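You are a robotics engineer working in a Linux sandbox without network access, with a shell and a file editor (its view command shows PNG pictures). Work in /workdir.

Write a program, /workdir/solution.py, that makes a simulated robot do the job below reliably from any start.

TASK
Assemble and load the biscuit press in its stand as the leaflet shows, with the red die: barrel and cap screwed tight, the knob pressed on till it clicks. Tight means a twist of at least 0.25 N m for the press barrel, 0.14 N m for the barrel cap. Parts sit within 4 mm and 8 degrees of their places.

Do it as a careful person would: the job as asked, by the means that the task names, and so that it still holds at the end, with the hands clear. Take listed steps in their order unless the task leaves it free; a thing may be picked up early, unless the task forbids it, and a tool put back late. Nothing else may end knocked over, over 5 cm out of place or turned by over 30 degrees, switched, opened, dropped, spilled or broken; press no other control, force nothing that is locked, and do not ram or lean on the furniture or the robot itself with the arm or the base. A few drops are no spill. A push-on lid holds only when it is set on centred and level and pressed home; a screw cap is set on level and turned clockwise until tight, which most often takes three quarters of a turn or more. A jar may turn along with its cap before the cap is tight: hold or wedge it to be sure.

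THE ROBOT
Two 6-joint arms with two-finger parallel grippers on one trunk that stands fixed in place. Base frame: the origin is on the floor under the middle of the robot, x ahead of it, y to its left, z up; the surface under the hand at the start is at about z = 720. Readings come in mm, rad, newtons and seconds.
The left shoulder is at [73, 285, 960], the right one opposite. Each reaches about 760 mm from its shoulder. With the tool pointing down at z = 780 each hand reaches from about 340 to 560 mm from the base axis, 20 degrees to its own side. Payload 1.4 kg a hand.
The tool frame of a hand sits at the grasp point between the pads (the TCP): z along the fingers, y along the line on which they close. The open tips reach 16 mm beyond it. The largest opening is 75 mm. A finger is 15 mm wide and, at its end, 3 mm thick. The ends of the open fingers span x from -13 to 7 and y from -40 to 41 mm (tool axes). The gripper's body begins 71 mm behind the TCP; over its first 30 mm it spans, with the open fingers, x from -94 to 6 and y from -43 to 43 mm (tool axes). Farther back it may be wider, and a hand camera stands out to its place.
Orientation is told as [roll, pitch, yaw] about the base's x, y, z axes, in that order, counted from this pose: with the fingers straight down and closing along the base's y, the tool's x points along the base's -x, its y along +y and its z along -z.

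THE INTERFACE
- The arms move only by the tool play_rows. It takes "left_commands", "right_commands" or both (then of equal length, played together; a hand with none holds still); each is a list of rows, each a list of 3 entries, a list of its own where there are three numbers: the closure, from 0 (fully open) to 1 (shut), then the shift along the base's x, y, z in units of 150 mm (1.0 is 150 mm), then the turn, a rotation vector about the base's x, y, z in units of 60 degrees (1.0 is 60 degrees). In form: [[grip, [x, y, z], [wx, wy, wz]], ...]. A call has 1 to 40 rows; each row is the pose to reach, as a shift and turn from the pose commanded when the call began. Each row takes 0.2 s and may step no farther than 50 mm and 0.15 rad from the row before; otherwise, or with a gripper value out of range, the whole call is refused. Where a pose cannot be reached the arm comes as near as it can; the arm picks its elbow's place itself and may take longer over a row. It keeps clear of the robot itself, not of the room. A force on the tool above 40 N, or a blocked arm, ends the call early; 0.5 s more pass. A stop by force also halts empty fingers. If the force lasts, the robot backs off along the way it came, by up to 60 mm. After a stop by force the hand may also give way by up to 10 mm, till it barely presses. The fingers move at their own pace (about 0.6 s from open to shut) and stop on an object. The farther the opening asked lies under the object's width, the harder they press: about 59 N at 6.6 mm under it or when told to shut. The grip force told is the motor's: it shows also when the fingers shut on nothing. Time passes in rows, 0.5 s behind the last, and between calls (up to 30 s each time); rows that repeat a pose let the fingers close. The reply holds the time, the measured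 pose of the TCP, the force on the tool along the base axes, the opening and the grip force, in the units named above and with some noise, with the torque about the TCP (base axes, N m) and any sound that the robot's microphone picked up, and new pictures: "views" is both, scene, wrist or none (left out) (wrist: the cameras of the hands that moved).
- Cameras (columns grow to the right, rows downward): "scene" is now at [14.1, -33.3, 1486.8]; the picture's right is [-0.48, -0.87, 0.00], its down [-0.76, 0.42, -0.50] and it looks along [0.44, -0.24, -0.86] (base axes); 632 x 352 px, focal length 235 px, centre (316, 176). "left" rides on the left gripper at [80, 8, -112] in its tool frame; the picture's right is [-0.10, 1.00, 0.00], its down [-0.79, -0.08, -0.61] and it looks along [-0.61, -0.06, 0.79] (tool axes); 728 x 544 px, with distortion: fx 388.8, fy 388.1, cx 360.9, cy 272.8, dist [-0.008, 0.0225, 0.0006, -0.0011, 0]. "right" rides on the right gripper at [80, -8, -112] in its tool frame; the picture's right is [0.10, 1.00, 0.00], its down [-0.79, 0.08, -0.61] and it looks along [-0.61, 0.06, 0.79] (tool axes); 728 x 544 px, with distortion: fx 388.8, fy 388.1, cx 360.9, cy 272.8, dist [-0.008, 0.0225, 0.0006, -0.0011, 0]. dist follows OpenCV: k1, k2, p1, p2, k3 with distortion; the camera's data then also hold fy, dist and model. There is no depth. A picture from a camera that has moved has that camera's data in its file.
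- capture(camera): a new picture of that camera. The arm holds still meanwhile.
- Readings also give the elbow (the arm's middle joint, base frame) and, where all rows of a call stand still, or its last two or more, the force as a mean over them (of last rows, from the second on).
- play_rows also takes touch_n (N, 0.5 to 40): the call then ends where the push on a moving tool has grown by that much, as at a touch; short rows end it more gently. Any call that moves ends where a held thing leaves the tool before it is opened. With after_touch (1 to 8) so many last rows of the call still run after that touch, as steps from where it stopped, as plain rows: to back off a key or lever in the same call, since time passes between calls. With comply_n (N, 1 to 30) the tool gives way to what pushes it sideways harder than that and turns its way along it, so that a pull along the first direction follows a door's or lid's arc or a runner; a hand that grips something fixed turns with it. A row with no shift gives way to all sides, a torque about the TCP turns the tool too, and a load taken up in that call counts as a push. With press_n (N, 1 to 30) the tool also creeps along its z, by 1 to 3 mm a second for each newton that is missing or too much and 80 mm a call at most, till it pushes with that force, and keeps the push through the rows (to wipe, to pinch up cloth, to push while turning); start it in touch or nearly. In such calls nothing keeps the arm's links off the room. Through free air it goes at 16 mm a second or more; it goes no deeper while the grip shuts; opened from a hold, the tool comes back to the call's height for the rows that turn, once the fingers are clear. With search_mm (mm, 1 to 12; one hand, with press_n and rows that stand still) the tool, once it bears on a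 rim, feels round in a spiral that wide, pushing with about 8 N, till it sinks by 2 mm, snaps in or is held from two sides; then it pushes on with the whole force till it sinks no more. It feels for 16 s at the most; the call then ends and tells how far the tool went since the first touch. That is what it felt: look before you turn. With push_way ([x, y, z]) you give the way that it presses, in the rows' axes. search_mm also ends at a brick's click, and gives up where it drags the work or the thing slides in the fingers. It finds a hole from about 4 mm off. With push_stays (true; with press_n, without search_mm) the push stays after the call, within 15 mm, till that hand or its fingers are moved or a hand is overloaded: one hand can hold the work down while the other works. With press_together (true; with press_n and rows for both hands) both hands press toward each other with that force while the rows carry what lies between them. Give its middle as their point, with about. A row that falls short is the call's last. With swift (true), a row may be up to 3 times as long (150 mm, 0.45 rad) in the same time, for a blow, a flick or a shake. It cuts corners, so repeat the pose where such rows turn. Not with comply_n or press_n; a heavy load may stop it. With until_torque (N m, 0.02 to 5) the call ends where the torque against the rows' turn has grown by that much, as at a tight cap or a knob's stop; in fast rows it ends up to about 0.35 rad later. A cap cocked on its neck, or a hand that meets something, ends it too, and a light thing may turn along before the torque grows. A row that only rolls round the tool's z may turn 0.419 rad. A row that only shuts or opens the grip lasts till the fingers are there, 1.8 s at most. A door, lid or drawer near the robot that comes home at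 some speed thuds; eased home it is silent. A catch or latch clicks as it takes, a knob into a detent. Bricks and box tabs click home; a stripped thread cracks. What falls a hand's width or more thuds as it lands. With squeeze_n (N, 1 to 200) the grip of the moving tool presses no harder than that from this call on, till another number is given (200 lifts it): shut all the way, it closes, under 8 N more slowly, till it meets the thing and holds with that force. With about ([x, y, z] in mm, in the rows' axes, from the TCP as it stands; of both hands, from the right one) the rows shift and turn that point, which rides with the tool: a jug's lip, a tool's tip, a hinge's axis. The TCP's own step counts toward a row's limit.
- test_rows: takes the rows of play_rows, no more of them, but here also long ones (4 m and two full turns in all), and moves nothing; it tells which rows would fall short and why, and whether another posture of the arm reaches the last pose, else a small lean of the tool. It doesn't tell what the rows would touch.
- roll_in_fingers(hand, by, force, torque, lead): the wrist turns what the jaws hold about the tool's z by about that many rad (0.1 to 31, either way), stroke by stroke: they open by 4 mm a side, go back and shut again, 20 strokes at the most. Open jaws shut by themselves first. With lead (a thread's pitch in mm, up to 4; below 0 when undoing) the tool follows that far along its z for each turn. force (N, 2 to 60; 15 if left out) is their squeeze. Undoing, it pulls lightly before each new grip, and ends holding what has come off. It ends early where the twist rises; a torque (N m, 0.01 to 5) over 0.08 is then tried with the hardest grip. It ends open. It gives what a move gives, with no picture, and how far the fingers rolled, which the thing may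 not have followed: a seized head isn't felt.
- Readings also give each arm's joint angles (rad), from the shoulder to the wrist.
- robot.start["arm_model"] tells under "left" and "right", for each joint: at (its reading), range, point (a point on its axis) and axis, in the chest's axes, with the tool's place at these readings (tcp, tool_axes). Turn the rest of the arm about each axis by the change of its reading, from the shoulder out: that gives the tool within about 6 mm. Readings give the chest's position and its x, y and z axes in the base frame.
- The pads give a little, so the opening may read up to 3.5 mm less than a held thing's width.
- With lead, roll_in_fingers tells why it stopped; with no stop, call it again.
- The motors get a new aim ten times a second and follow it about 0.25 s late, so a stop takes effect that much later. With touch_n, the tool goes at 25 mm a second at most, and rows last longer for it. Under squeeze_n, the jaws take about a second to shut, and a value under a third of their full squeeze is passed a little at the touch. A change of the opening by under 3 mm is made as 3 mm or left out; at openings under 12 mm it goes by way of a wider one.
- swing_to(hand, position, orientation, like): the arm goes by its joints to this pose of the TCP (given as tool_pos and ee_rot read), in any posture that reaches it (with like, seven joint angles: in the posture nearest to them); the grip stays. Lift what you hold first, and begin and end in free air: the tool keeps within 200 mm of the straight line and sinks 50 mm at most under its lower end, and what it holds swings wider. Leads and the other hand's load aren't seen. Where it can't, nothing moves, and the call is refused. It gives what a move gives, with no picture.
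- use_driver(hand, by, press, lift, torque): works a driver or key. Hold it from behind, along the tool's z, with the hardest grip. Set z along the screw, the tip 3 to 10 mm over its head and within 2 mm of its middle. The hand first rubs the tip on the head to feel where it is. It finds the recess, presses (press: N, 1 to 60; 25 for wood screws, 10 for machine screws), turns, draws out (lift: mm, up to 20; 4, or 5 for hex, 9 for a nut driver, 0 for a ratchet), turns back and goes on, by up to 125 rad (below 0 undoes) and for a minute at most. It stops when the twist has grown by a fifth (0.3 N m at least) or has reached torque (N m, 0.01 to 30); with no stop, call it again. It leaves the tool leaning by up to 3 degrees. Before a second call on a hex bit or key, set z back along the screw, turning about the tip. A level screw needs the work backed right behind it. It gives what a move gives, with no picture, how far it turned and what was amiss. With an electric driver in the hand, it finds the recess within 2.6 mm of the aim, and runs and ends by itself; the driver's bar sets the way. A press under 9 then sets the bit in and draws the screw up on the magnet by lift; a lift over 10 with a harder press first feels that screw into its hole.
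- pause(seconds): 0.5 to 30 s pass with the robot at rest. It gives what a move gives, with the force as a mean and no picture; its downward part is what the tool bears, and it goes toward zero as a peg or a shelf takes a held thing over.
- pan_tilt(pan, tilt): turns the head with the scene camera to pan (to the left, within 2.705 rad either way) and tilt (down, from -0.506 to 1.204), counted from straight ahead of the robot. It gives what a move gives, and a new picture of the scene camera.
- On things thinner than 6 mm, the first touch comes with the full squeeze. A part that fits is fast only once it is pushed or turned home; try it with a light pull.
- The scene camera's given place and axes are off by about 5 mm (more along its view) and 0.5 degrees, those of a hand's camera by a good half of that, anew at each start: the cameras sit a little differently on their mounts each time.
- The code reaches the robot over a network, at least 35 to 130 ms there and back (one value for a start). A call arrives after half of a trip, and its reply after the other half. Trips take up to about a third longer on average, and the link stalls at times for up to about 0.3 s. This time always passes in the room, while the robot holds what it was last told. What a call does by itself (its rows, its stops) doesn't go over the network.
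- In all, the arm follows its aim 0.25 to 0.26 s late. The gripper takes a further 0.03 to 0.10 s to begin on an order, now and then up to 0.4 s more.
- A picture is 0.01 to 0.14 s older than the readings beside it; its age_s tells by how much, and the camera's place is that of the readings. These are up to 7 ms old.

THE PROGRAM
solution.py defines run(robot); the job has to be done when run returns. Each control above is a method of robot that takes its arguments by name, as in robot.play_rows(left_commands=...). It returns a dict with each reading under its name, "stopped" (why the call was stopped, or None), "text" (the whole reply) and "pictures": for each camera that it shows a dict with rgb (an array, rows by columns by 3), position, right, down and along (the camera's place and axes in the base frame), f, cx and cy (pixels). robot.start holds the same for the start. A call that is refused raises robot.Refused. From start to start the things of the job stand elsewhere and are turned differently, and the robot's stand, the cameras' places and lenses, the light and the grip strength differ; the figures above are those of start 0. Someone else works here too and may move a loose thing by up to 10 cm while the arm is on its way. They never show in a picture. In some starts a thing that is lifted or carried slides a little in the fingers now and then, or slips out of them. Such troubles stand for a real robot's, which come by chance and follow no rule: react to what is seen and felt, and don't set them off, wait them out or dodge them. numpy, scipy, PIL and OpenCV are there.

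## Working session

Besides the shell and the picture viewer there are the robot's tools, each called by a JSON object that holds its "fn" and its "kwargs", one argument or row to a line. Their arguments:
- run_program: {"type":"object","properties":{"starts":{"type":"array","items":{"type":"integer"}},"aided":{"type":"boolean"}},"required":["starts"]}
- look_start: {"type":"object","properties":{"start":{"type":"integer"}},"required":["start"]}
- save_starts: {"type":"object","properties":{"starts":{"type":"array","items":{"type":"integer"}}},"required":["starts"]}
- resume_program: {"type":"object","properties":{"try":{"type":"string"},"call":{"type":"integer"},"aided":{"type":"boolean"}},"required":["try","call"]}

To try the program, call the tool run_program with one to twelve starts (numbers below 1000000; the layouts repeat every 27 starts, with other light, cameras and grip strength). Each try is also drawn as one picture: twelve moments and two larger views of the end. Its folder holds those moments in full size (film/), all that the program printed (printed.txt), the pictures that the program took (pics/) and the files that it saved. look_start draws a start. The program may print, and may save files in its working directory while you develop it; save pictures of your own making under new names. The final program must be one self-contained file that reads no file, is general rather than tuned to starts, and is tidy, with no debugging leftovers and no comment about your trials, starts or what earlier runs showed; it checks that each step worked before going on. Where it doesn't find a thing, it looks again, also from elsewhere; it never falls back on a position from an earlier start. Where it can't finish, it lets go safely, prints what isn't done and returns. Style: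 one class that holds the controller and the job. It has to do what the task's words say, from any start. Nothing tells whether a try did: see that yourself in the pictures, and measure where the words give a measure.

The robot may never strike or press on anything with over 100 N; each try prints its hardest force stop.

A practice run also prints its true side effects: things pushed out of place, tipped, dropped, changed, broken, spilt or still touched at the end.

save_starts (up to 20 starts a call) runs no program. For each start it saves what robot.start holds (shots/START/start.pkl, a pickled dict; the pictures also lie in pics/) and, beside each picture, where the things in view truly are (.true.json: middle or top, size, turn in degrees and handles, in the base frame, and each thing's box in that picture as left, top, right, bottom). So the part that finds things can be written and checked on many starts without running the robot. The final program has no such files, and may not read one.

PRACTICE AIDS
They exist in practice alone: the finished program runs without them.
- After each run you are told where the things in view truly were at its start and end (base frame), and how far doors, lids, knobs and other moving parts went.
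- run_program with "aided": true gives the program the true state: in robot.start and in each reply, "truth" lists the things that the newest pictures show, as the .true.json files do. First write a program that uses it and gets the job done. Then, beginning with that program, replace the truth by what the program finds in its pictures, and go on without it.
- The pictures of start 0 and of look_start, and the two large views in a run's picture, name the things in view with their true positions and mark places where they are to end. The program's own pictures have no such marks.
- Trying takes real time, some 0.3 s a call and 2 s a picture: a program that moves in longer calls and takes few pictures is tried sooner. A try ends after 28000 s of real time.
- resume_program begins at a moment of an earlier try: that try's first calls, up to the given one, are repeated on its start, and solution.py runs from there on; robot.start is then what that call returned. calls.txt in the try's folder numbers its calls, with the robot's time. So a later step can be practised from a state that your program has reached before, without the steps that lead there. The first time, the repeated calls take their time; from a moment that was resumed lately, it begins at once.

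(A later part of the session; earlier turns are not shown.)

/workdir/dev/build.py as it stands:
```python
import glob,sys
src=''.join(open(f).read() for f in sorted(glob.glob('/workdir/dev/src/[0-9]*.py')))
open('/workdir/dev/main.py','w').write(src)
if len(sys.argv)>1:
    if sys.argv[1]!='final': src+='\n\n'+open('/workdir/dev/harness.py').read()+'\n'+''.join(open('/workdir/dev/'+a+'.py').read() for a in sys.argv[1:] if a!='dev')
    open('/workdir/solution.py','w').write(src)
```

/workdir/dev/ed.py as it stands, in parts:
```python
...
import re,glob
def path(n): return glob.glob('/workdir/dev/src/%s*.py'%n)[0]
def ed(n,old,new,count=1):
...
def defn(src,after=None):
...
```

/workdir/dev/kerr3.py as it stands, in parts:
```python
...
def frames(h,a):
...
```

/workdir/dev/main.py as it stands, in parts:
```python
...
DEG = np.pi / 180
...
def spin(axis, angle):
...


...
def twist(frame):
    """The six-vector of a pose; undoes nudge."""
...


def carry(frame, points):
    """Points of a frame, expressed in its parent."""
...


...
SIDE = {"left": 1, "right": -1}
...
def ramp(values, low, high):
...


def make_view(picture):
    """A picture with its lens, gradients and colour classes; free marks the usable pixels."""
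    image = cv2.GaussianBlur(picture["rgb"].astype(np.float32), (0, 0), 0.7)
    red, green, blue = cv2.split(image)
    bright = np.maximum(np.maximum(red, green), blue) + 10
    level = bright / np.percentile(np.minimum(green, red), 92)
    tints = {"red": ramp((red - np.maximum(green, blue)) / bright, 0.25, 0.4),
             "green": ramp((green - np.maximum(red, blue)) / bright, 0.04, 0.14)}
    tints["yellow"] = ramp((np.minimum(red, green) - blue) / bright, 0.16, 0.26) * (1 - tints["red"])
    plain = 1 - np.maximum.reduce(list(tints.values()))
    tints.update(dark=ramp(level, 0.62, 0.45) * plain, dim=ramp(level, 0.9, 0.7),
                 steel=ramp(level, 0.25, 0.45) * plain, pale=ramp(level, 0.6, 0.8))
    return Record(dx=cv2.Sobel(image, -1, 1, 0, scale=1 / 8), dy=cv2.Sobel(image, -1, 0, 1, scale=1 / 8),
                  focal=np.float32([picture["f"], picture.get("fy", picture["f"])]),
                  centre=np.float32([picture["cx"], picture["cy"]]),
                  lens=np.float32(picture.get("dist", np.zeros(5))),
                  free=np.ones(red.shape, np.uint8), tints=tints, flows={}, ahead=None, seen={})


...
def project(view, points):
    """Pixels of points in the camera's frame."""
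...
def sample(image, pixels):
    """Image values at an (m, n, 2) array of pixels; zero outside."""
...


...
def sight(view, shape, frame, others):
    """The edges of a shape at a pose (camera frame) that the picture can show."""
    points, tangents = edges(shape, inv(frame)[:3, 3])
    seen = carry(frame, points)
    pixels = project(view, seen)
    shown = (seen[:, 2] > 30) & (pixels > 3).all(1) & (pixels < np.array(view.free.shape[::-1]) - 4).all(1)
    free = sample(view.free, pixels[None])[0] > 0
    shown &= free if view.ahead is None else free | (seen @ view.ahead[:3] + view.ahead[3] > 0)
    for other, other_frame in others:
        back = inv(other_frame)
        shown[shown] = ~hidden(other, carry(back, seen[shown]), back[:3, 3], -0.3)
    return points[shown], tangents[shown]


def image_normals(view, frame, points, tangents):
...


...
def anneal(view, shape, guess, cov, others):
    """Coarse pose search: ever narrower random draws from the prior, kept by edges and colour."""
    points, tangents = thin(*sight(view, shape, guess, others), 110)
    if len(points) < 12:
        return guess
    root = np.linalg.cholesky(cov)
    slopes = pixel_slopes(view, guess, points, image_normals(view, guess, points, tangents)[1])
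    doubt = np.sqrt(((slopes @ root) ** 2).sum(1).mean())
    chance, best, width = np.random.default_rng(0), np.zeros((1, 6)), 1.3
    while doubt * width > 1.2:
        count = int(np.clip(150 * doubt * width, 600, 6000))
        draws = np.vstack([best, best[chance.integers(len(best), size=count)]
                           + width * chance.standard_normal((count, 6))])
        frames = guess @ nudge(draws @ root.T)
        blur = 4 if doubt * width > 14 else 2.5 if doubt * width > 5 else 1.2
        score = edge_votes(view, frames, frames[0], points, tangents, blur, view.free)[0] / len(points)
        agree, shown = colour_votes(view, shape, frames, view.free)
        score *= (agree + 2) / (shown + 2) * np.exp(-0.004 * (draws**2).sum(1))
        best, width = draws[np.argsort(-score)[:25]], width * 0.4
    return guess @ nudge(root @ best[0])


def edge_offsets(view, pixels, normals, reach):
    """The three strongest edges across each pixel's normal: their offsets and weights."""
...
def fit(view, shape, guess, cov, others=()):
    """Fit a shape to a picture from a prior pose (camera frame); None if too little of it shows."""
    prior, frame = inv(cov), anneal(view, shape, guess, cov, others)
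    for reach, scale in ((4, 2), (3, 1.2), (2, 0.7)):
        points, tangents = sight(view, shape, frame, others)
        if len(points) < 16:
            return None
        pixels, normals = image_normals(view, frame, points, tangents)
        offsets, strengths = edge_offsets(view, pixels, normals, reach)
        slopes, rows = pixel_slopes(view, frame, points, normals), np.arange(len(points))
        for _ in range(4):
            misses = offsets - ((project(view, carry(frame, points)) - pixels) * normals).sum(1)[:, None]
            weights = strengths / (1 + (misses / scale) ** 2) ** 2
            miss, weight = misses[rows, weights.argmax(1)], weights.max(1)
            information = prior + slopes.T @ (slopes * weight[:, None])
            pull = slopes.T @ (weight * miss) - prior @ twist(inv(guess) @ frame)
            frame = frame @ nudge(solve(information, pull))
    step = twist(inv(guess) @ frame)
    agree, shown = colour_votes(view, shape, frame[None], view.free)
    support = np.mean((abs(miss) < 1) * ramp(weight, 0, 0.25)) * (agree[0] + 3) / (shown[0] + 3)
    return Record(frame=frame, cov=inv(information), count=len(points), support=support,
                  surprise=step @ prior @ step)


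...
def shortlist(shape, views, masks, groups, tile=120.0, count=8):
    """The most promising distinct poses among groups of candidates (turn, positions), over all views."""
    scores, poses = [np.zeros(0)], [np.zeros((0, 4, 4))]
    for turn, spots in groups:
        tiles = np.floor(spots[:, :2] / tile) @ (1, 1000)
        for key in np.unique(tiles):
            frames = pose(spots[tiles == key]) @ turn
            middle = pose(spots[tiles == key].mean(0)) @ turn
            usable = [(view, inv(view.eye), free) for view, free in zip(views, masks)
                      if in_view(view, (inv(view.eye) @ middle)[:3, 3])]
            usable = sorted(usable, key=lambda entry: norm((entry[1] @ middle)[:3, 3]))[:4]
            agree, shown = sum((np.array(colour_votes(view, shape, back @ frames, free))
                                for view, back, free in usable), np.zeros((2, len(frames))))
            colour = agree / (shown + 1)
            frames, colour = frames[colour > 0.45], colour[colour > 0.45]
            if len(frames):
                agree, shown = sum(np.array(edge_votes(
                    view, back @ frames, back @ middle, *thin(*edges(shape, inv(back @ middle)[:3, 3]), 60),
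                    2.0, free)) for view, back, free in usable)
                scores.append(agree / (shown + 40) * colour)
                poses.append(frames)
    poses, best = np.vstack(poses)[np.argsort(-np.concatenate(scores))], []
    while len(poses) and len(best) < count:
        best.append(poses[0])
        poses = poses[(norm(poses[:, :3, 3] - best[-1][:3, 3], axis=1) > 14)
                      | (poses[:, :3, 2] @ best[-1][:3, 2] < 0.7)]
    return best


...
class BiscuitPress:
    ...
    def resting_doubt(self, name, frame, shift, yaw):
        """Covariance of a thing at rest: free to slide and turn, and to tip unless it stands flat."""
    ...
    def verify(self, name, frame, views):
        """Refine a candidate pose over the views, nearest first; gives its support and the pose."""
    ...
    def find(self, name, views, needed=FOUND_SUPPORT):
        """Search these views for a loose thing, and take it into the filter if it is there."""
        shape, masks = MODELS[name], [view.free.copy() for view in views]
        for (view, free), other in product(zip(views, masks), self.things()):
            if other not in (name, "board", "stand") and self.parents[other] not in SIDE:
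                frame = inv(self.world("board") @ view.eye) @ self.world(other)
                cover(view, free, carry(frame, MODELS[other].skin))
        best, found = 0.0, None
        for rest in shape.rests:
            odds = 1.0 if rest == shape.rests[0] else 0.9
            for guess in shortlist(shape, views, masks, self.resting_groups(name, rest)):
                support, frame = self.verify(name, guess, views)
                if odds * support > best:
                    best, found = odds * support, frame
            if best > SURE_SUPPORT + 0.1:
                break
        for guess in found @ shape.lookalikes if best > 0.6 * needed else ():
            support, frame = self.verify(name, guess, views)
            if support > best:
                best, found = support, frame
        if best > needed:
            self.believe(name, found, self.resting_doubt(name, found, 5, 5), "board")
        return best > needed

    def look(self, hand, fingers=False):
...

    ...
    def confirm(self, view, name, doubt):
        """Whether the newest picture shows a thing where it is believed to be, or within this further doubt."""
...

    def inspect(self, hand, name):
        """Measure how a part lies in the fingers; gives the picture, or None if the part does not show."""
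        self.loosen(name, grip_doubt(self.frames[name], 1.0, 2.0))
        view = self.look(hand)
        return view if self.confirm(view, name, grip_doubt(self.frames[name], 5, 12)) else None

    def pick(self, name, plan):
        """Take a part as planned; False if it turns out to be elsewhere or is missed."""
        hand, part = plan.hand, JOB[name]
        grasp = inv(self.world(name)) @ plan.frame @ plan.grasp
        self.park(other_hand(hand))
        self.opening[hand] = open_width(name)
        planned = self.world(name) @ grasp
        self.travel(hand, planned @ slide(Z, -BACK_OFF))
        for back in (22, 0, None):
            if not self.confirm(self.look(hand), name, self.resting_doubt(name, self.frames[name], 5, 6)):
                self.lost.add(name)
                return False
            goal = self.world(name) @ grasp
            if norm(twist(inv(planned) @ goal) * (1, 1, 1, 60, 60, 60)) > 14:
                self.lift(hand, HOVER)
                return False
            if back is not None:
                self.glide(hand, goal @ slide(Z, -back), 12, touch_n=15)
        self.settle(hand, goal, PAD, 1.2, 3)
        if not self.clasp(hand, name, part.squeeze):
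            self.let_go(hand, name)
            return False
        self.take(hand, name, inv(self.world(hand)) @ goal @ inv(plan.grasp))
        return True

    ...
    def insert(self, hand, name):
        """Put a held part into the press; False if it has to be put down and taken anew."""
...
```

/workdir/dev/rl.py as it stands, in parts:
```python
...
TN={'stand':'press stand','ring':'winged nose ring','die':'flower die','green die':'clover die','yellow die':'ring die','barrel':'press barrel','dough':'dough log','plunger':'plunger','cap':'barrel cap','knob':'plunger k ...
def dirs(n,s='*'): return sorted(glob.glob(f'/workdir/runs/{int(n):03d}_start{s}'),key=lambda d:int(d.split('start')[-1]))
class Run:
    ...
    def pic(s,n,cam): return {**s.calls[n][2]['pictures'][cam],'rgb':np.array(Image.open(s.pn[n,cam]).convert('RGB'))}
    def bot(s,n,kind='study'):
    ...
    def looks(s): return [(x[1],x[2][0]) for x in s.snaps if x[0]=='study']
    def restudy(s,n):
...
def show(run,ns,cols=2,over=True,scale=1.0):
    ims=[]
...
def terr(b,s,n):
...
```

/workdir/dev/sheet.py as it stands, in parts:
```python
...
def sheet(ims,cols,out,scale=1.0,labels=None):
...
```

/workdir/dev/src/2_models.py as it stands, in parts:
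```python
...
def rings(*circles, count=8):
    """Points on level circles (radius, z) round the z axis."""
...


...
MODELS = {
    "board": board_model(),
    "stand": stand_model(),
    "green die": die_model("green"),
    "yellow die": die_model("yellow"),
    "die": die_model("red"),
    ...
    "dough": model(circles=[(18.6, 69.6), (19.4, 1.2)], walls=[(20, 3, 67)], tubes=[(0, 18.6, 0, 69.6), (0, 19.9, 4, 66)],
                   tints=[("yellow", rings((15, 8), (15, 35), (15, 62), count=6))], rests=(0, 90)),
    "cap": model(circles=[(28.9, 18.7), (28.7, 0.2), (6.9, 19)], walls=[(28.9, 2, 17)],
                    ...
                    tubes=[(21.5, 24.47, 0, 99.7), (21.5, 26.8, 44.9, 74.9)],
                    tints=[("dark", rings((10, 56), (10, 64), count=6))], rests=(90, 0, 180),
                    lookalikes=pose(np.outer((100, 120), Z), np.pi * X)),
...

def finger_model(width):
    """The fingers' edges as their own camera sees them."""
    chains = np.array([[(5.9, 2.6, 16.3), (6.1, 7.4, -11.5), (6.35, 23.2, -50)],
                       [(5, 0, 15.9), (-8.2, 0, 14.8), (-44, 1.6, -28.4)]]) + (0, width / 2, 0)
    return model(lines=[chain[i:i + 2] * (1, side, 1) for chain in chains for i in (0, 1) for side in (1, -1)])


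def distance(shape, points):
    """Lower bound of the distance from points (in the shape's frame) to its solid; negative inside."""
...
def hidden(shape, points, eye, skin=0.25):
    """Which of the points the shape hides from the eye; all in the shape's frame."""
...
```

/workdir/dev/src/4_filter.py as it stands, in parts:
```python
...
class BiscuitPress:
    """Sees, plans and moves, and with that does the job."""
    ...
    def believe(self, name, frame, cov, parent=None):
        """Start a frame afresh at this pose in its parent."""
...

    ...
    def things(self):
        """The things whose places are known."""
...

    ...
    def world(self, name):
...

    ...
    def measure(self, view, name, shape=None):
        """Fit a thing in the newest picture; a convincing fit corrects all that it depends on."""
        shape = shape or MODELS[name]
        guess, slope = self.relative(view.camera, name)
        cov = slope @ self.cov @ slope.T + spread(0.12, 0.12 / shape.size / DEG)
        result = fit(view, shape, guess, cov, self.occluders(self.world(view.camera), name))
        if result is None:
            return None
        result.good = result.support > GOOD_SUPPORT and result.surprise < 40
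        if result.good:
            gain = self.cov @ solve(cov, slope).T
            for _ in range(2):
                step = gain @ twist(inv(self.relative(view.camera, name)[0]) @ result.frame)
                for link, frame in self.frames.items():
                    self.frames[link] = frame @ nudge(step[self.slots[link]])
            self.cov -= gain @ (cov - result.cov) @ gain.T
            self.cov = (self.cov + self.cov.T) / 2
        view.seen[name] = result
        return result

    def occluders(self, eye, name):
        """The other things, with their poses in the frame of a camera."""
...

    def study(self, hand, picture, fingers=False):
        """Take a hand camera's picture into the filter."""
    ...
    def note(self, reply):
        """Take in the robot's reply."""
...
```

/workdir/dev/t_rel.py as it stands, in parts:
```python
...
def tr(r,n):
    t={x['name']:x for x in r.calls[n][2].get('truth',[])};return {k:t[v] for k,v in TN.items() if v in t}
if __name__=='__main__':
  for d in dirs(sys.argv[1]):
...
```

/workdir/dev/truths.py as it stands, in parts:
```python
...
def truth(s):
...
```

View /tmp/s.png

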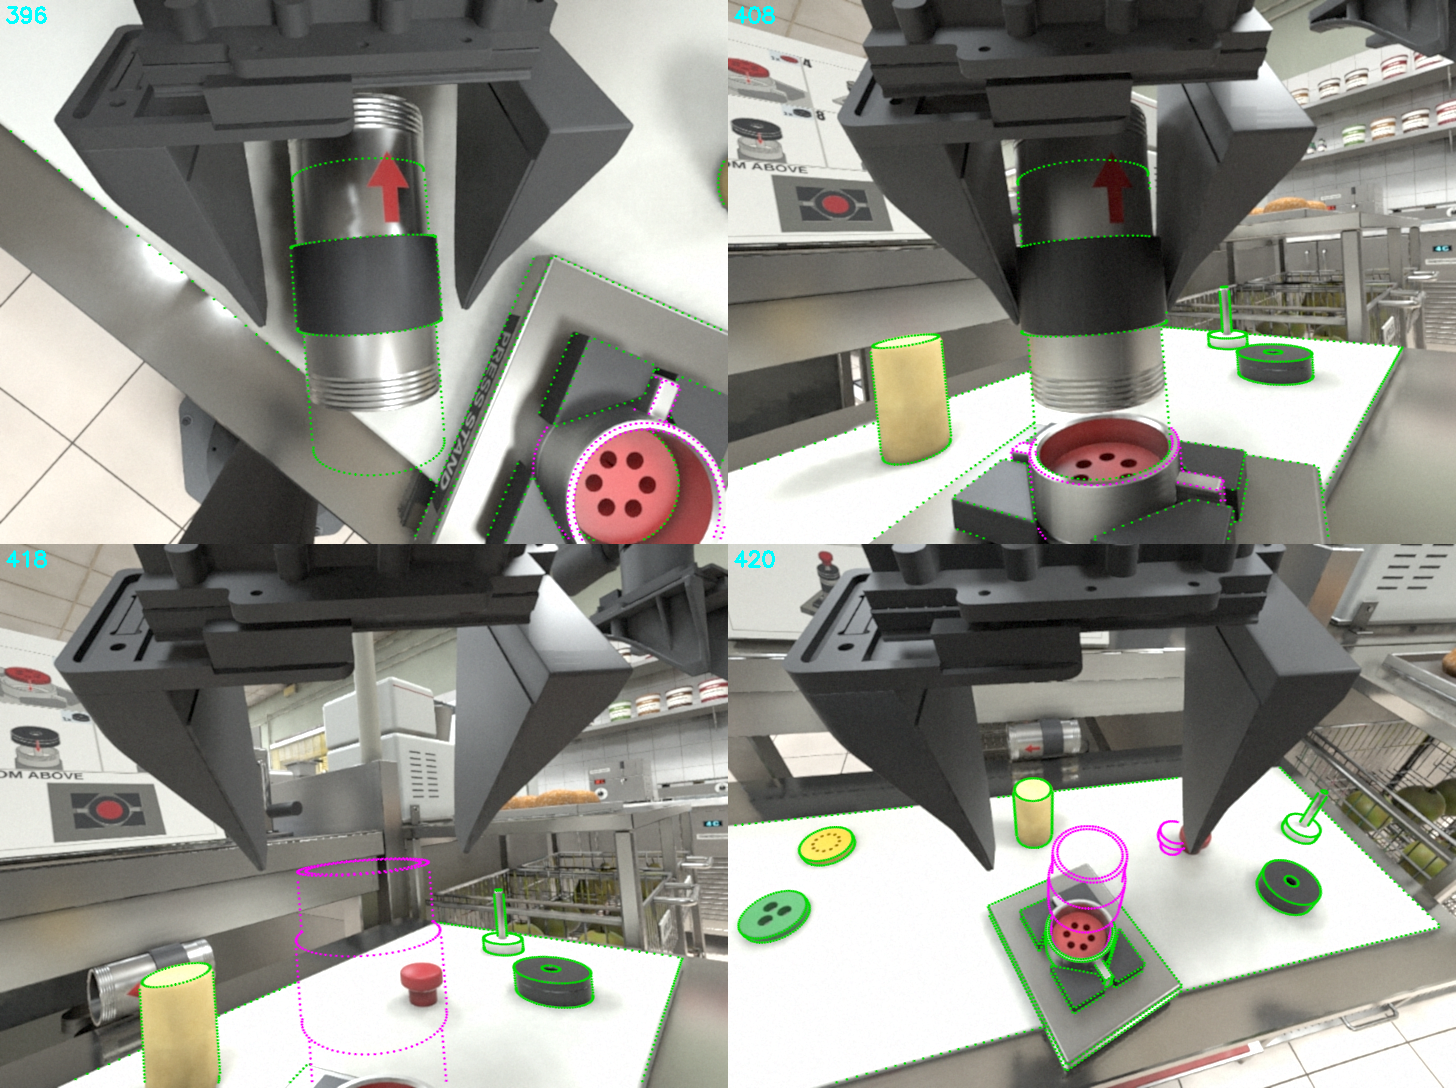

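```bash
cd /workdir/dev && export OMP_NUM_THREADS=1 OPENBLAS_NUM_THREADS=1
cat > /tmp/e2.py <<'E'
import sys;sys.path.insert(0,'/workdir/dev')
from ed import *
defn('''
def concealed(points, others):
    """Which points of the camera's frame lie behind other things, given as (shape, pose)."""
    out = np.zeros(len(points), bool)
    for shape, frame in others:
        back = inv(frame)
        out |= hidden(shape, carry(back, points), back[:3, 3], -0.3)
    return out
''',after='edges')
ed(3,'''    for other, other_frame in others:
        back = inv(other_frame)
        shown[shown] = ~hidden(other, carry(back, seen[shown]), back[:3, 3], -0.3)
''','''    shown[shown] = ~concealed(seen[shown], others)
''')
defn('''
def colour_votes(view, shape, frames, middle, free, others=()):
    """For poses near a middle one: the summed colour agreement of the tint points, and how many show."""
    agree, shown = np.zeros((2, len(frames)))
    eye = inv(middle)[:3, 3]
    for tint, points in shape.tints:
        if shape.walls:
            points = carry(spin(Z, np.arctan2(eye[1], eye[0])), points)
            points = points[(distance(shape, points) < 0) | ~hidden(shape, points, eye)]
        points = points[~concealed(carry(middle, points), others)]
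        if len(points):
            pixels = project(view, carry(np.float32(frames), np.float32(points)))
            usable = sample(free, pixels)
            agree += (sample(view.tints[tint], pixels) * usable).sum(1)
            shown += usable.sum(1)
    return agree, shown
''')
ed(3,'colour_votes(view, shape, frames, view.free)','colour_votes(view, shape, frames, frames[0], view.free, others)')
ed(3,'''    agree, shown = colour_votes(view, shape, frame[None], view.free)
    support = np.mean((abs(miss) < 1) * ramp(weight, 0, 0.25)) * (agree[0] + 3) / (shown[0] + 3)
''','''    agree, shown = colour_votes(view, shape, frame[None], frame, view.free, others)
    allowed = np.maximum(1, 0.45 * view.focal[0] / carry(frame, points)[:, 2])
    matched = ((abs(misses) < allowed[:, None]) * ramp(strengths, 0, 0.3)).max(1)
    support = matched.mean() * (agree[0] + 3) / (shown[0] + 3)
''')
ed(3,'colour_votes(view, shape, back @ frames, free))','colour_votes(view, shape, back @ frames, back @ middle, free))')
ed(2,'''tints=[("dark", rings((10, 56), (10, 64), count=6))]''','''tints=[("dark", rings((27, 55), (27, 60), (27, 65), count=18)[np.arange(54) % 18 < 2])]''')
ed(2,'''tints=[("yellow", rings((15, 8), (15, 35), (15, 62), count=6))]''','''tints=[("yellow", rings((14, 8), (14, 35), (12, 67), count=6))]''')
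ed(2,'''def finger_model(width):''','''def squeezed(shape, axis, width):
    """A soft, round shape that is pressed to this width along an axis of its frame."""
    factor = width / (2 * shape.walls[0][0])
    press = np.eye(3) - (1 - factor) * np.outer(axis, axis)
    return Record(**{**vars(shape), "points": shape.points @ press, "tangents": shape.tangents @ press,
                     "walls": np.array(shape.walls) * (factor, 1, 1),
                     "tubes": np.array(shape.tubes) * (1, factor, 1, 1)})


def finger_model(width):''')
ed(3,'if shape.walls:','if len(shape.walls):')
ed(4,'''        shape = shape or MODELS[name]
''','''        shape = shape or MODELS[name]
        if name == "dough" and self.parents[name] in SIDE:
            shape = squeezed(shape, self.frames[name][1, :3], self.reply[self.parents[name] + "_gripper_width"] + 0.5)
''')
E
python /tmp/e2.py; python build.py
cat > t_sup.py <<'E'
"support statistics: restudy the logged looks with the current code; filter state from the log"
from t_rel import *
from collections import defaultdict
S=defaultdict(list)
for d in [d for n in sys.argv[1].split(',') for d in dirs(n)]:
    if len(sys.argv)>2 and d.split('start')[-1] not in sys.argv[2].split(','): continue
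    r=Run(d)
    for n,h in r.looks()[10::int(sys.argv[3]) if len(sys.argv)>3 else 1]:
        b,(h,f)=r.bot(n);b.lost=getattr(b,'lost',set());T=tr(r,n);pre={k:b.world(k) for k in b.things()}
        v=b.study(h,r.pic(n,h),f)
        for k,x in v.seen.items():
            if k not in T or 'stand' not in T or k not in pre or k=='board': continue
            e=carry(pre[k],MODELS[k].centre[None])[0]-pre['stand'][:3,3]-(np.array(T[k]['centre'])-[*T['stand']['centre'][:2],730])
            st={'left':'held','right':'held'}.get(b.parents[k],b.parents[k])
            S[k,st,'true' if norm(e)<7 else 'false'].append((x.support,r.start,n))
for k in sorted(S):
    a=sorted(S[k]);s=np.array([x[0] for x in a]);print('%-30s n=%3d'%(' '.join(k),len(s)),' '.join('%.2f'%q for q in np.percentile(s,[0,5,25,50,75,100])),[(x[1],x[2]) for x in (a[:3] if k[2]=='true' else a[-3:])])
E
(python t_sup.py 15 3,6,26 > /tmp/a.txt & python t_sup.py 15 8 2 > /tmp/b.txt; wait; cat /tmp/a.txt; echo; cat /tmp/b.txt)
```

```text
barrel board false             n=  1 0.52 0.52 0.52 0.52 0.52 0.52 [(8, 394)]
barrel board true              n=  3 0.11 0.15 0.32 0.52 0.55 0.57 [(8, 389), (8, 369), (8, 373)]
barrel held false              n=  2 0.56 0.56 0.57 0.58 0.59 0.60 [(8, 402), (8, 408)]
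barrel held true               n=  1 0.35 0.35 0.35 0.35 0.35 0.35 [(8, 379)]
barrel stand false             n=  2 0.05 0.05 0.05 0.05 0.05 0.05 [(8, 420), (8, 424)]
cap board true                 n= 28 0.53 0.81 0.84 0.86 0.90 1.00 [(8, 42), (8, 432), (8, 37)]
die board true                 n= 39 0.82 0.86 0.93 0.97 0.98 1.00 [(8, 27), (8, 302), (8, 165)]
die held true                  n=  2 0.81 0.82 0.84 0.86 0.89 0.91 [(8, 340), (8, 335)]
die stand true                 n=  8 0.64 0.65 0.72 0.79 0.86 0.86 [(8, 351), (8, 355), (8, 428)]
dough board true               n= 52 0.64 0.73 0.77 0.84 0.89 0.97 [(8, 379), (8, 294), (8, 99)]
green die board true           n= 45 0.70 0.79 0.84 0.89 0.92 1.00 [(8, 146), (8, 169), (8, 351)]
knob board false               n=  6 0.01 0.01 0.01 0.03 0.06 0.08 [(8, 428), (8, 441), (8, 424)]
knob board true                n= 19 0.80 0.81 0.89 0.90 0.91 0.92 [(8, 31), (8, 340), (8, 42)]
plunger board true             n= 24 0.33 0.48 0.60 0.67 0.72 0.87 [(8, 432), (8, 351), (8, 420)]
ring board true                n= 26 0.62 0.62 0.64 0.67 0.71 0.74 [(8, 124), (8, 260), (8, 283)]
ring held true                 n= 25 0.47 0.48 0.50 0.53 0.70 0.73 [(8, 244), (8, 37), (8, 289)]
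ring stand true                n= 16 0.31 0.35 0.39 0.43 0.48 0.79 [(8, 394), (8, 432), (8, 335)]
stand board true               n= 70 0.50 0.58 0.71 0.74 0.78 0.89 [(8, 42), (8, 335), (8, 327)]
yellow die board true          n= 32 0.91 0.95 0.97 0.97 0.99 1.00 [(8, 432), (8, 437), (8, 204)]Traceback (most recent call last):
  File "/workdir/dev/t_sup.py", line 13, in <module>
    e=carry(pre[k],MODELS[k].centre[None])[0]-pre['stand'][:3,3]-(np.array(T[k]['centre'])-[*T['stand']['centre'][:2],730])
                                              ~~~^^^^^^^^^
KeyError: 'stand'
```

```bash
cd /workdir/dev && export OMP_NUM_THREADS=1 OPENBLAS_NUM_THREADS=1; sed -i "s/if k not in T or 'stand' not in T or k not in pre/if k not in T or 'stand' not in T or 'stand' not in pre or k not in pre/" t_sup.py; cat > t_match.py <<'E'
"zoomed matched/unmatched edge points: t_match.py name run:start:call ..."
from t_rel import *
def crop(b,v,rgb,name,frame,size=480):
    sh=MODELS[name]
    if name=='dough' and b.parents[name] in SIDE: sh=squeezed(sh,b.frames[name][1,:3],b.reply[b.parents[name]+'_gripper_width']+.5)
    p,t=sight(v,sh,frame,b.occluders(b.world(v.camera),name));px,nm=image_normals(v,frame,p,t);o,st=edge_offsets(v,px,nm,3)
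    al=np.maximum(1,.45*v.focal[0]/carry(frame,p)[:,2]);m=((abs(o)<al[:,None])*ramp(st,0,.3)).max(1)
    c=(px.min(0)+px.max(0))/2;h=(px.max(0)-px.min(0)).max()/2+12;k=size/2/h
    A=np.array([[-k,0,size/2+k*c[0]],[0,-k,size/2+k*c[1]]]);im=cv2.warpAffine((255*(rgb/255.)**.8).astype(np.uint8),A,(size,size),flags=cv2.INTER_CUBIC)
    for u,q in zip(px@A[:,:2].T+A[:,2],m): cv2.circle(im,tuple((u*16).round().astype(int)),22,(0,220,0) if q>.5 else (255,0,255),-1,cv2.LINE_AA,4)
    return im
if __name__=='__main__':
  ims=[];labs=[]
  for a in sys.argv[1:]:
    if ':' not in a: name=a.replace('_',' ');continue
    R,s,n=map(int,a.split(':'));r=Run(R,s);b,v=r.restudy(n);x=v.seen[name]
    ims.append(crop(b,v,r.pic(n,v.camera[0])['rgb'],name,x.frame));labs.append('%s %.2f'%(a,x.support))
  sheet(ims,3,'/tmp/s.png',1,labs)
E
python t_match.py barrel 15:8:369 15:8:373 15:3:86 15:3:106 15:3:121 15:3:26 ring 15:8:40 15:8:394 dough 15:3:194
```

```text
(no output)
```

View /tmp/s.png

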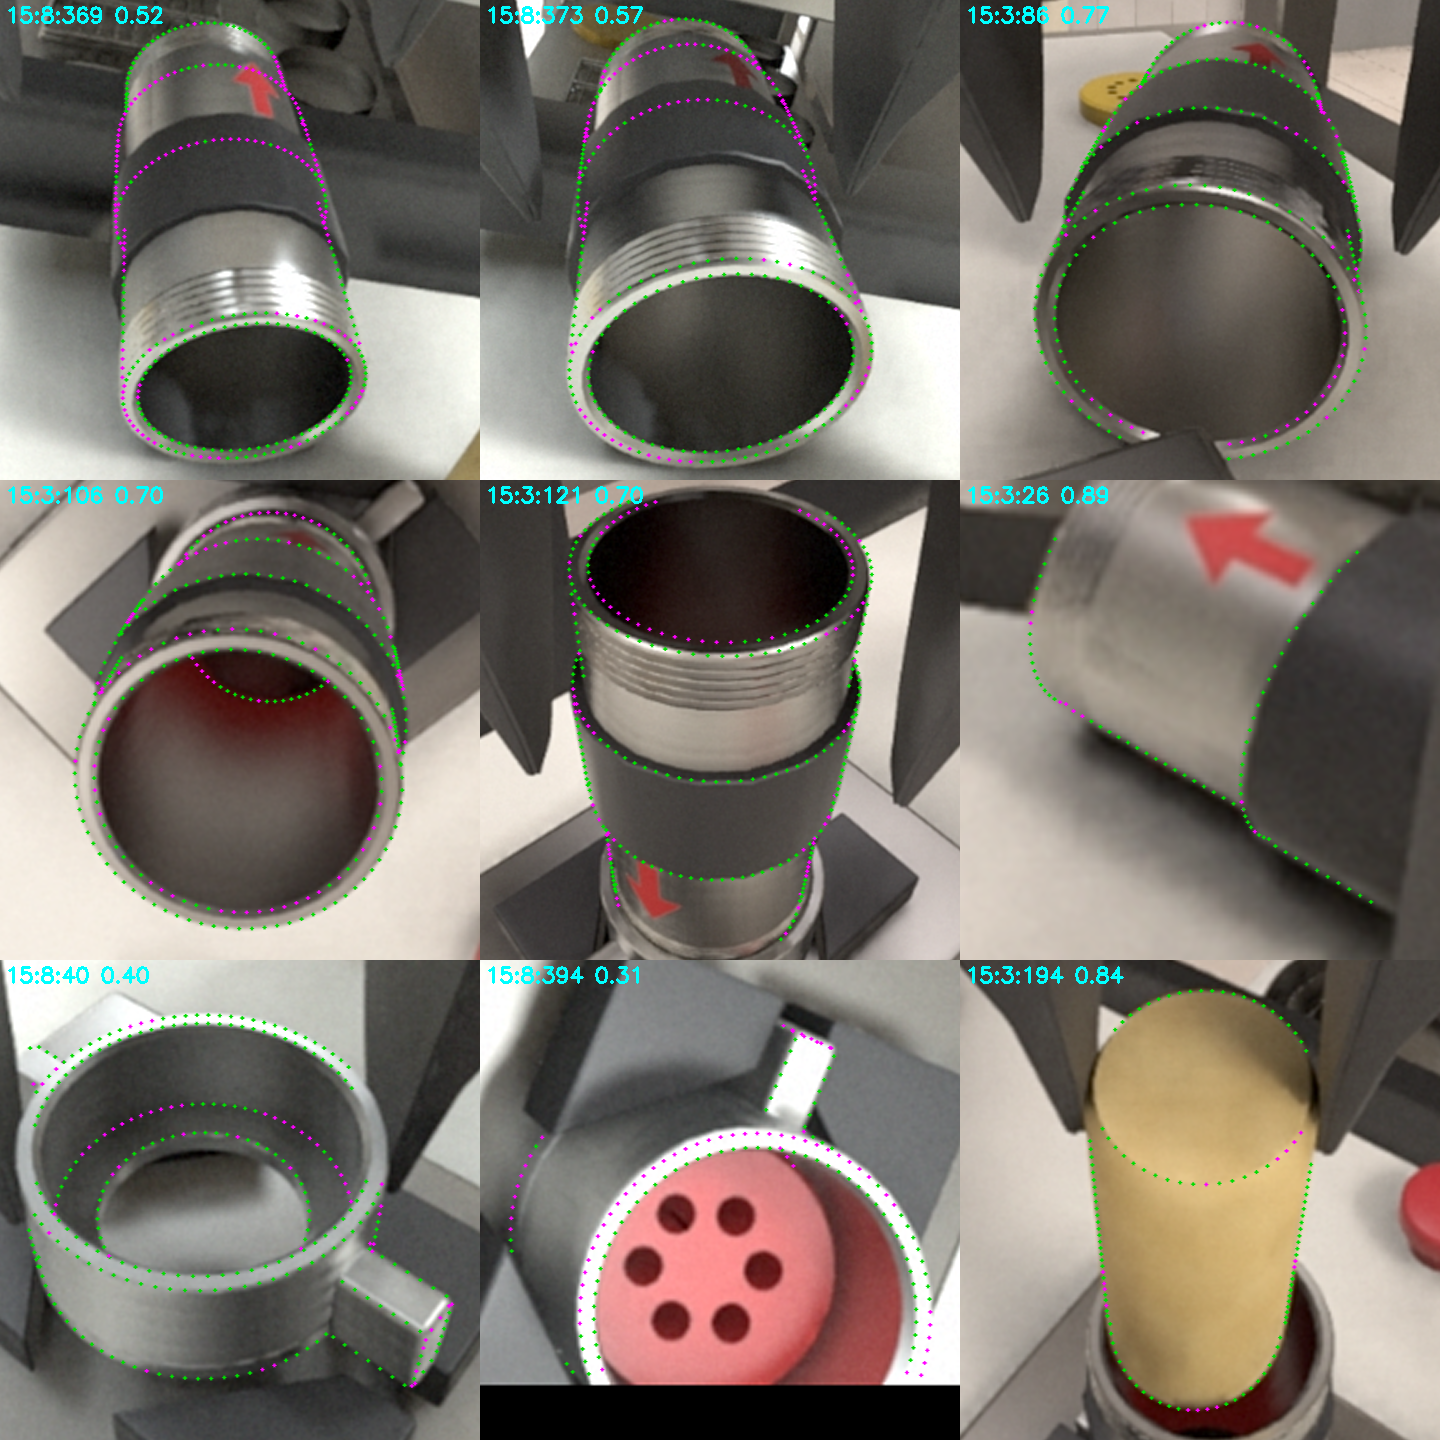

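```bash
cd /workdir/dev && export OMP_NUM_THREADS=1 OPENBLAS_NUM_THREADS=1; cat > /tmp/e3.py <<'E'
import sys;sys.path.insert(0,'/workdir/dev')
from ed import *
ed(3,'''                 steel=ramp(level, 0.25, 0.45) * plain, pale''','''                 steel=ramp(level, 0.08, 0.2) * plain, pale''')
ed(2,'rings((27, 55), (27, 60), (27, 65), count=18)','rings((27, 53), (27, 61), (27, 69), count=18)')
ed(5,'''        for guess in found @ shape.lookalikes if best > 0.6 * needed else ():
            support, frame = self.verify(name, guess, views)
            if support > best:
                best, found = support, frame
        if best > needed:
            self.believe(name, found, self.resting_doubt(name, found, 5, 5), "board")
        return best > needed
''','''        if best > 0.6 * needed:
            best, found = max([(best, found), *self.rivals(name, found, views)], key=lambda pair: pair[0])
        if best > needed:
            self.believe(name, found, self.resting_doubt(name, found, 5, 5), "board")
        return best > needed

    def rivals(self, name, frame, views):
        """The lookalikes of a pose, as verify gives them."""
        return [self.verify(name, guess, views) for guess in frame @ MODELS[name].lookalikes]

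    def mistaken(self, view, name):
        """Whether a lookalike of a loose thing's pose fits a picture better; it is then believed instead."""
        if self.parents[name] != "board":
            return False
        own = self.verify(name, self.frames[name], [view])[0]
        support, frame = max(self.rivals(name, self.frames[name], [view]), key=lambda pair: pair[0], default=(0, None))
        if support > own + 0.06:
            self.believe(name, frame, self.resting_doubt(name, frame, 3, 3), "board")
        return support > own + 0.06
''')
ed(8,'''            if not self.confirm(self.look(hand), name, self.resting_doubt(name, self.frames[name], 5, 6)):
                self.lost.add(name)
                return False
            goal = self.world(name) @ grasp
            if norm(twist(inv(planned) @ goal) * (1, 1, 1, 60, 60, 60)) > 14:
''','''            view = self.look(hand)
            if not self.confirm(view, name, self.resting_doubt(name, self.frames[name], 5, 6)):
                self.lost.add(name)
                return False
            goal = self.world(name) @ grasp
            if self.mistaken(view, name) or norm(twist(inv(planned) @ goal) * (1, 1, 1, 60, 60, 60)) > 14:
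''')
E
python /tmp/e3.py; python build.py
cat > t_find.py <<'E'
from t_rel import *
for d in [d for n in sys.argv[1].split(',') for d in dirs(n)]:
    if len(sys.argv)>2 and d.split('start')[-1] not in sys.argv[2].split(','): continue
    r=Run(d);L=r.looks()[:10];b,_=r.bot(L[0][0]);b.lost=set();b.sounds=[];views=[];prev=L[0][0]
    for n,h in L:
        for i in range(prev,n+1): b.note(r.calls[i][2])
        prev=n;views.append(b.study(h,r.pic(n,h),r.bot(n)[1][1]))
    out=[];t=time.time();V=BiscuitPress.verify
    for name in MODELS:
        if name in b.frames: continue
        sc=[];b.verify=lambda *a:(sc.append(V(b,*a)),sc[-1])[1]
        ok=b.find(name,views)
        sc.sort(key=lambda x:-x[0]);c=lambda f:carry(f,MODELS[name].centre[None])[0]
        second=next((x[0] for x in sc if norm(c(x[1])-c(sc[0][1]))>8 or x[1][:3,2]@sc[0][1][:3,2]<0 or name=='ring' and abs(x[1][:3,0]@sc[0][1][:3,0])<.98),0)
        e=terr(b,r.start,name) if ok else None
        flip=ok and name=='barrel' and np.cos(np.arctan2(*b.world(name)[1::-1,2])-truth(r.start%27)[TN[name]]['yaw']*DEG)
        out.append('%s %.2f/%.2f'%(name.replace(' die','')[:3],sc[0][0] if sc else 0,second)+(' MISSING' if not ok else ' BAD %s %.0f'%e if norm(e[0])>5 or abs(e[1])>6 else '')+(' dir%.0f'%flip if flip else ''))
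    print(d.split('/')[-1],'%.0fs'%(time.time()-t),' | '.join(out),flush=True)
E
ls ../runs | tr '\n' ' '; (python t_sup.py 15 > /tmp/a.txt & python t_find.py 15 > /tmp/b.txt; wait; cat /tmp/a.txt; echo; cat /tmp/b.txt)
```

```text
003_start4 004_start18 005_start18 006_start18 007_start24 007_start3 007_start9 008_start3 008_start9 009_start1 009_start10 009_start15 009_start19 009_start22 009_start4 010_start1 010_start12 010_start24 010_start3 011_start12 011_start3 012_start24 012_start26 012_start4 012_start5 013_start5 014_start13 015_start26 015_start3 015_start6 015_start8 barrel board false             n= 18 0.02 0.03 0.13 0.29 0.49 0.85 [(26, 87), (26, 85), (26, 83)]
barrel board true              n= 18 0.15 0.43 0.59 0.68 0.78 0.95 [(8, 389), (8, 369), (6, 28)]
barrel held false              n=  4 0.54 0.55 0.56 0.58 0.64 0.74 [(8, 402), (8, 408), (26, 91)]
barrel held true               n= 10 0.32 0.47 0.79 0.79 0.80 0.82 [(8, 379), (8, 377), (6, 95)]
barrel stand false             n=  4 0.05 0.05 0.05 0.05 0.06 0.10 [(8, 424), (8, 420), (8, 418)]
barrel stand true              n=112 0.03 0.39 0.64 0.71 0.77 0.88 [(6, 228), (6, 215), (6, 226)]
cap board false                n= 19 0.42 0.43 0.53 0.85 0.86 0.94 [(26, 262), (26, 286), (26, 260)]
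cap board true                 n=137 0.10 0.48 0.80 0.85 0.89 1.00 [(6, 299), (6, 297), (6, 295)]
die board false                n=  4 0.93 0.93 0.94 0.95 0.96 0.96 [(3, 54), (3, 52), (3, 50)]
die board true                 n= 91 0.82 0.86 0.91 0.96 0.98 1.00 [(8, 27), (8, 29), (8, 35)]
die held false                 n=  2 0.94 0.94 0.95 0.96 0.96 0.97 [(3, 60), (26, 59)]
die held true                  n= 10 0.80 0.81 0.82 0.90 0.92 0.93 [(3, 65), (8, 337), (8, 340)]
die stand true                 n= 25 0.43 0.51 0.72 0.77 0.85 0.97 [(3, 93), (3, 96), (8, 351)]
dough board false              n= 10 0.03 0.05 0.23 0.56 0.83 0.91 [(6, 220), (6, 222), (26, 196)]
dough board true               n=134 0.62 0.69 0.77 0.82 0.88 0.99 [(6, 76), (6, 50), (8, 379)]
dough held false               n=  9 0.02 0.09 0.26 0.64 0.83 0.90 [(26, 206), (6, 308), (6, 226)]
dough held true                n=  9 0.54 0.54 0.67 0.84 0.86 0.97 [(26, 230), (26, 227), (6, 318)]
dough stand true               n=  2 0.78 0.79 0.83 0.89 0.94 1.00 [(3, 204), (26, 240)]
green die board false          n= 51 0.40 0.52 0.82 0.90 0.93 0.97 [(26, 260), (26, 51), (6, 52)]
green die board true           n=134 0.70 0.79 0.85 0.91 0.94 1.00 [(8, 146), (8, 169), (6, 113)]
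knob board false               n=  9 0.01 0.01 0.01 0.03 0.05 0.08 [(8, 428), (8, 441), (8, 424)]
knob board true                n=123 0.68 0.76 0.84 0.89 0.91 1.00 [(6, 30), (3, 80), (6, 349)]
plunger board false            n=  2 0.87 0.87 0.88 0.88 0.89 0.89 [(6, 222), (6, 220)]
plunger board true             n=116 0.31 0.48 0.61 0.69 0.76 1.00 [(6, 35), (8, 432), (8, 426)]
ring board false               n=  1 0.88 0.88 0.88 0.88 0.88 0.88 [(26, 30)]
ring board true                n= 59 0.66 0.72 0.74 0.76 0.77 0.84 [(6, 28), (8, 52), (6, 30)]
ring held false                n=  1 0.88 0.88 0.88 0.88 0.88 0.88 [(26, 34)]
ring held true                 n= 59 0.72 0.75 0.79 0.80 0.83 0.84 [(6, 40), (6, 37), (8, 224)]
ring stand true                n=154 0.08 0.39 0.58 0.67 0.74 1.00 [(6, 226), (6, 215), (6, 222)]
stand board true               n=302 0.06 0.53 0.65 0.72 0.78 0.98 [(6, 113), (6, 220), (6, 218)]
yellow die board false         n= 42 0.43 0.61 0.89 0.94 0.96 1.00 [(26, 80), (6, 342), (6, 356)]
yellow die board true          n=123 0.09 0.87 0.95 0.97 0.99 1.00 [(3, 75), (3, 48), (26, 240)]

015_start3 18s gre 0.82/0.00 | yel 0.89/0.29 | die 0.74/0.24 | kno 0.81/0.33 | dou 0.87/0.18 | cap 0.75/0.47 | bar 0.67/0.45 dir-1 | rin 0.80/0.71 | plu 0.73/0.19
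015_start6 18s gre 0.81/0.00 | yel 0.82/0.30 | die 0.84/0.23 | kno 0.74/0.00 | dou 0.84/0.42 | cap 0.80/0.51 | bar 0.71/0.31 dir-1 | rin 0.72/0.66 | plu 0.67/0.19
015_start8 29s gre 0.82/0.00 | yel 0.87/0.37 | die 0.76/0.27 | kno 0.83/0.00 | dou 0.88/0.18 | cap 0.83/0.40 | bar 0.67/0.54 dir-1 | rin 0.66/0.61 | plu 0.63/0.44
015_start26 18s gre 0.74/0.00 | yel 0.79/0.36 | die 0.86/0.29 | kno 0.78/0.00 | dou 0.80/0.24 | cap 0.82/0.58 | bar 0.66/0.45 dir-1 | rin 0.69/0.67 | plu 0.67/0.26
```

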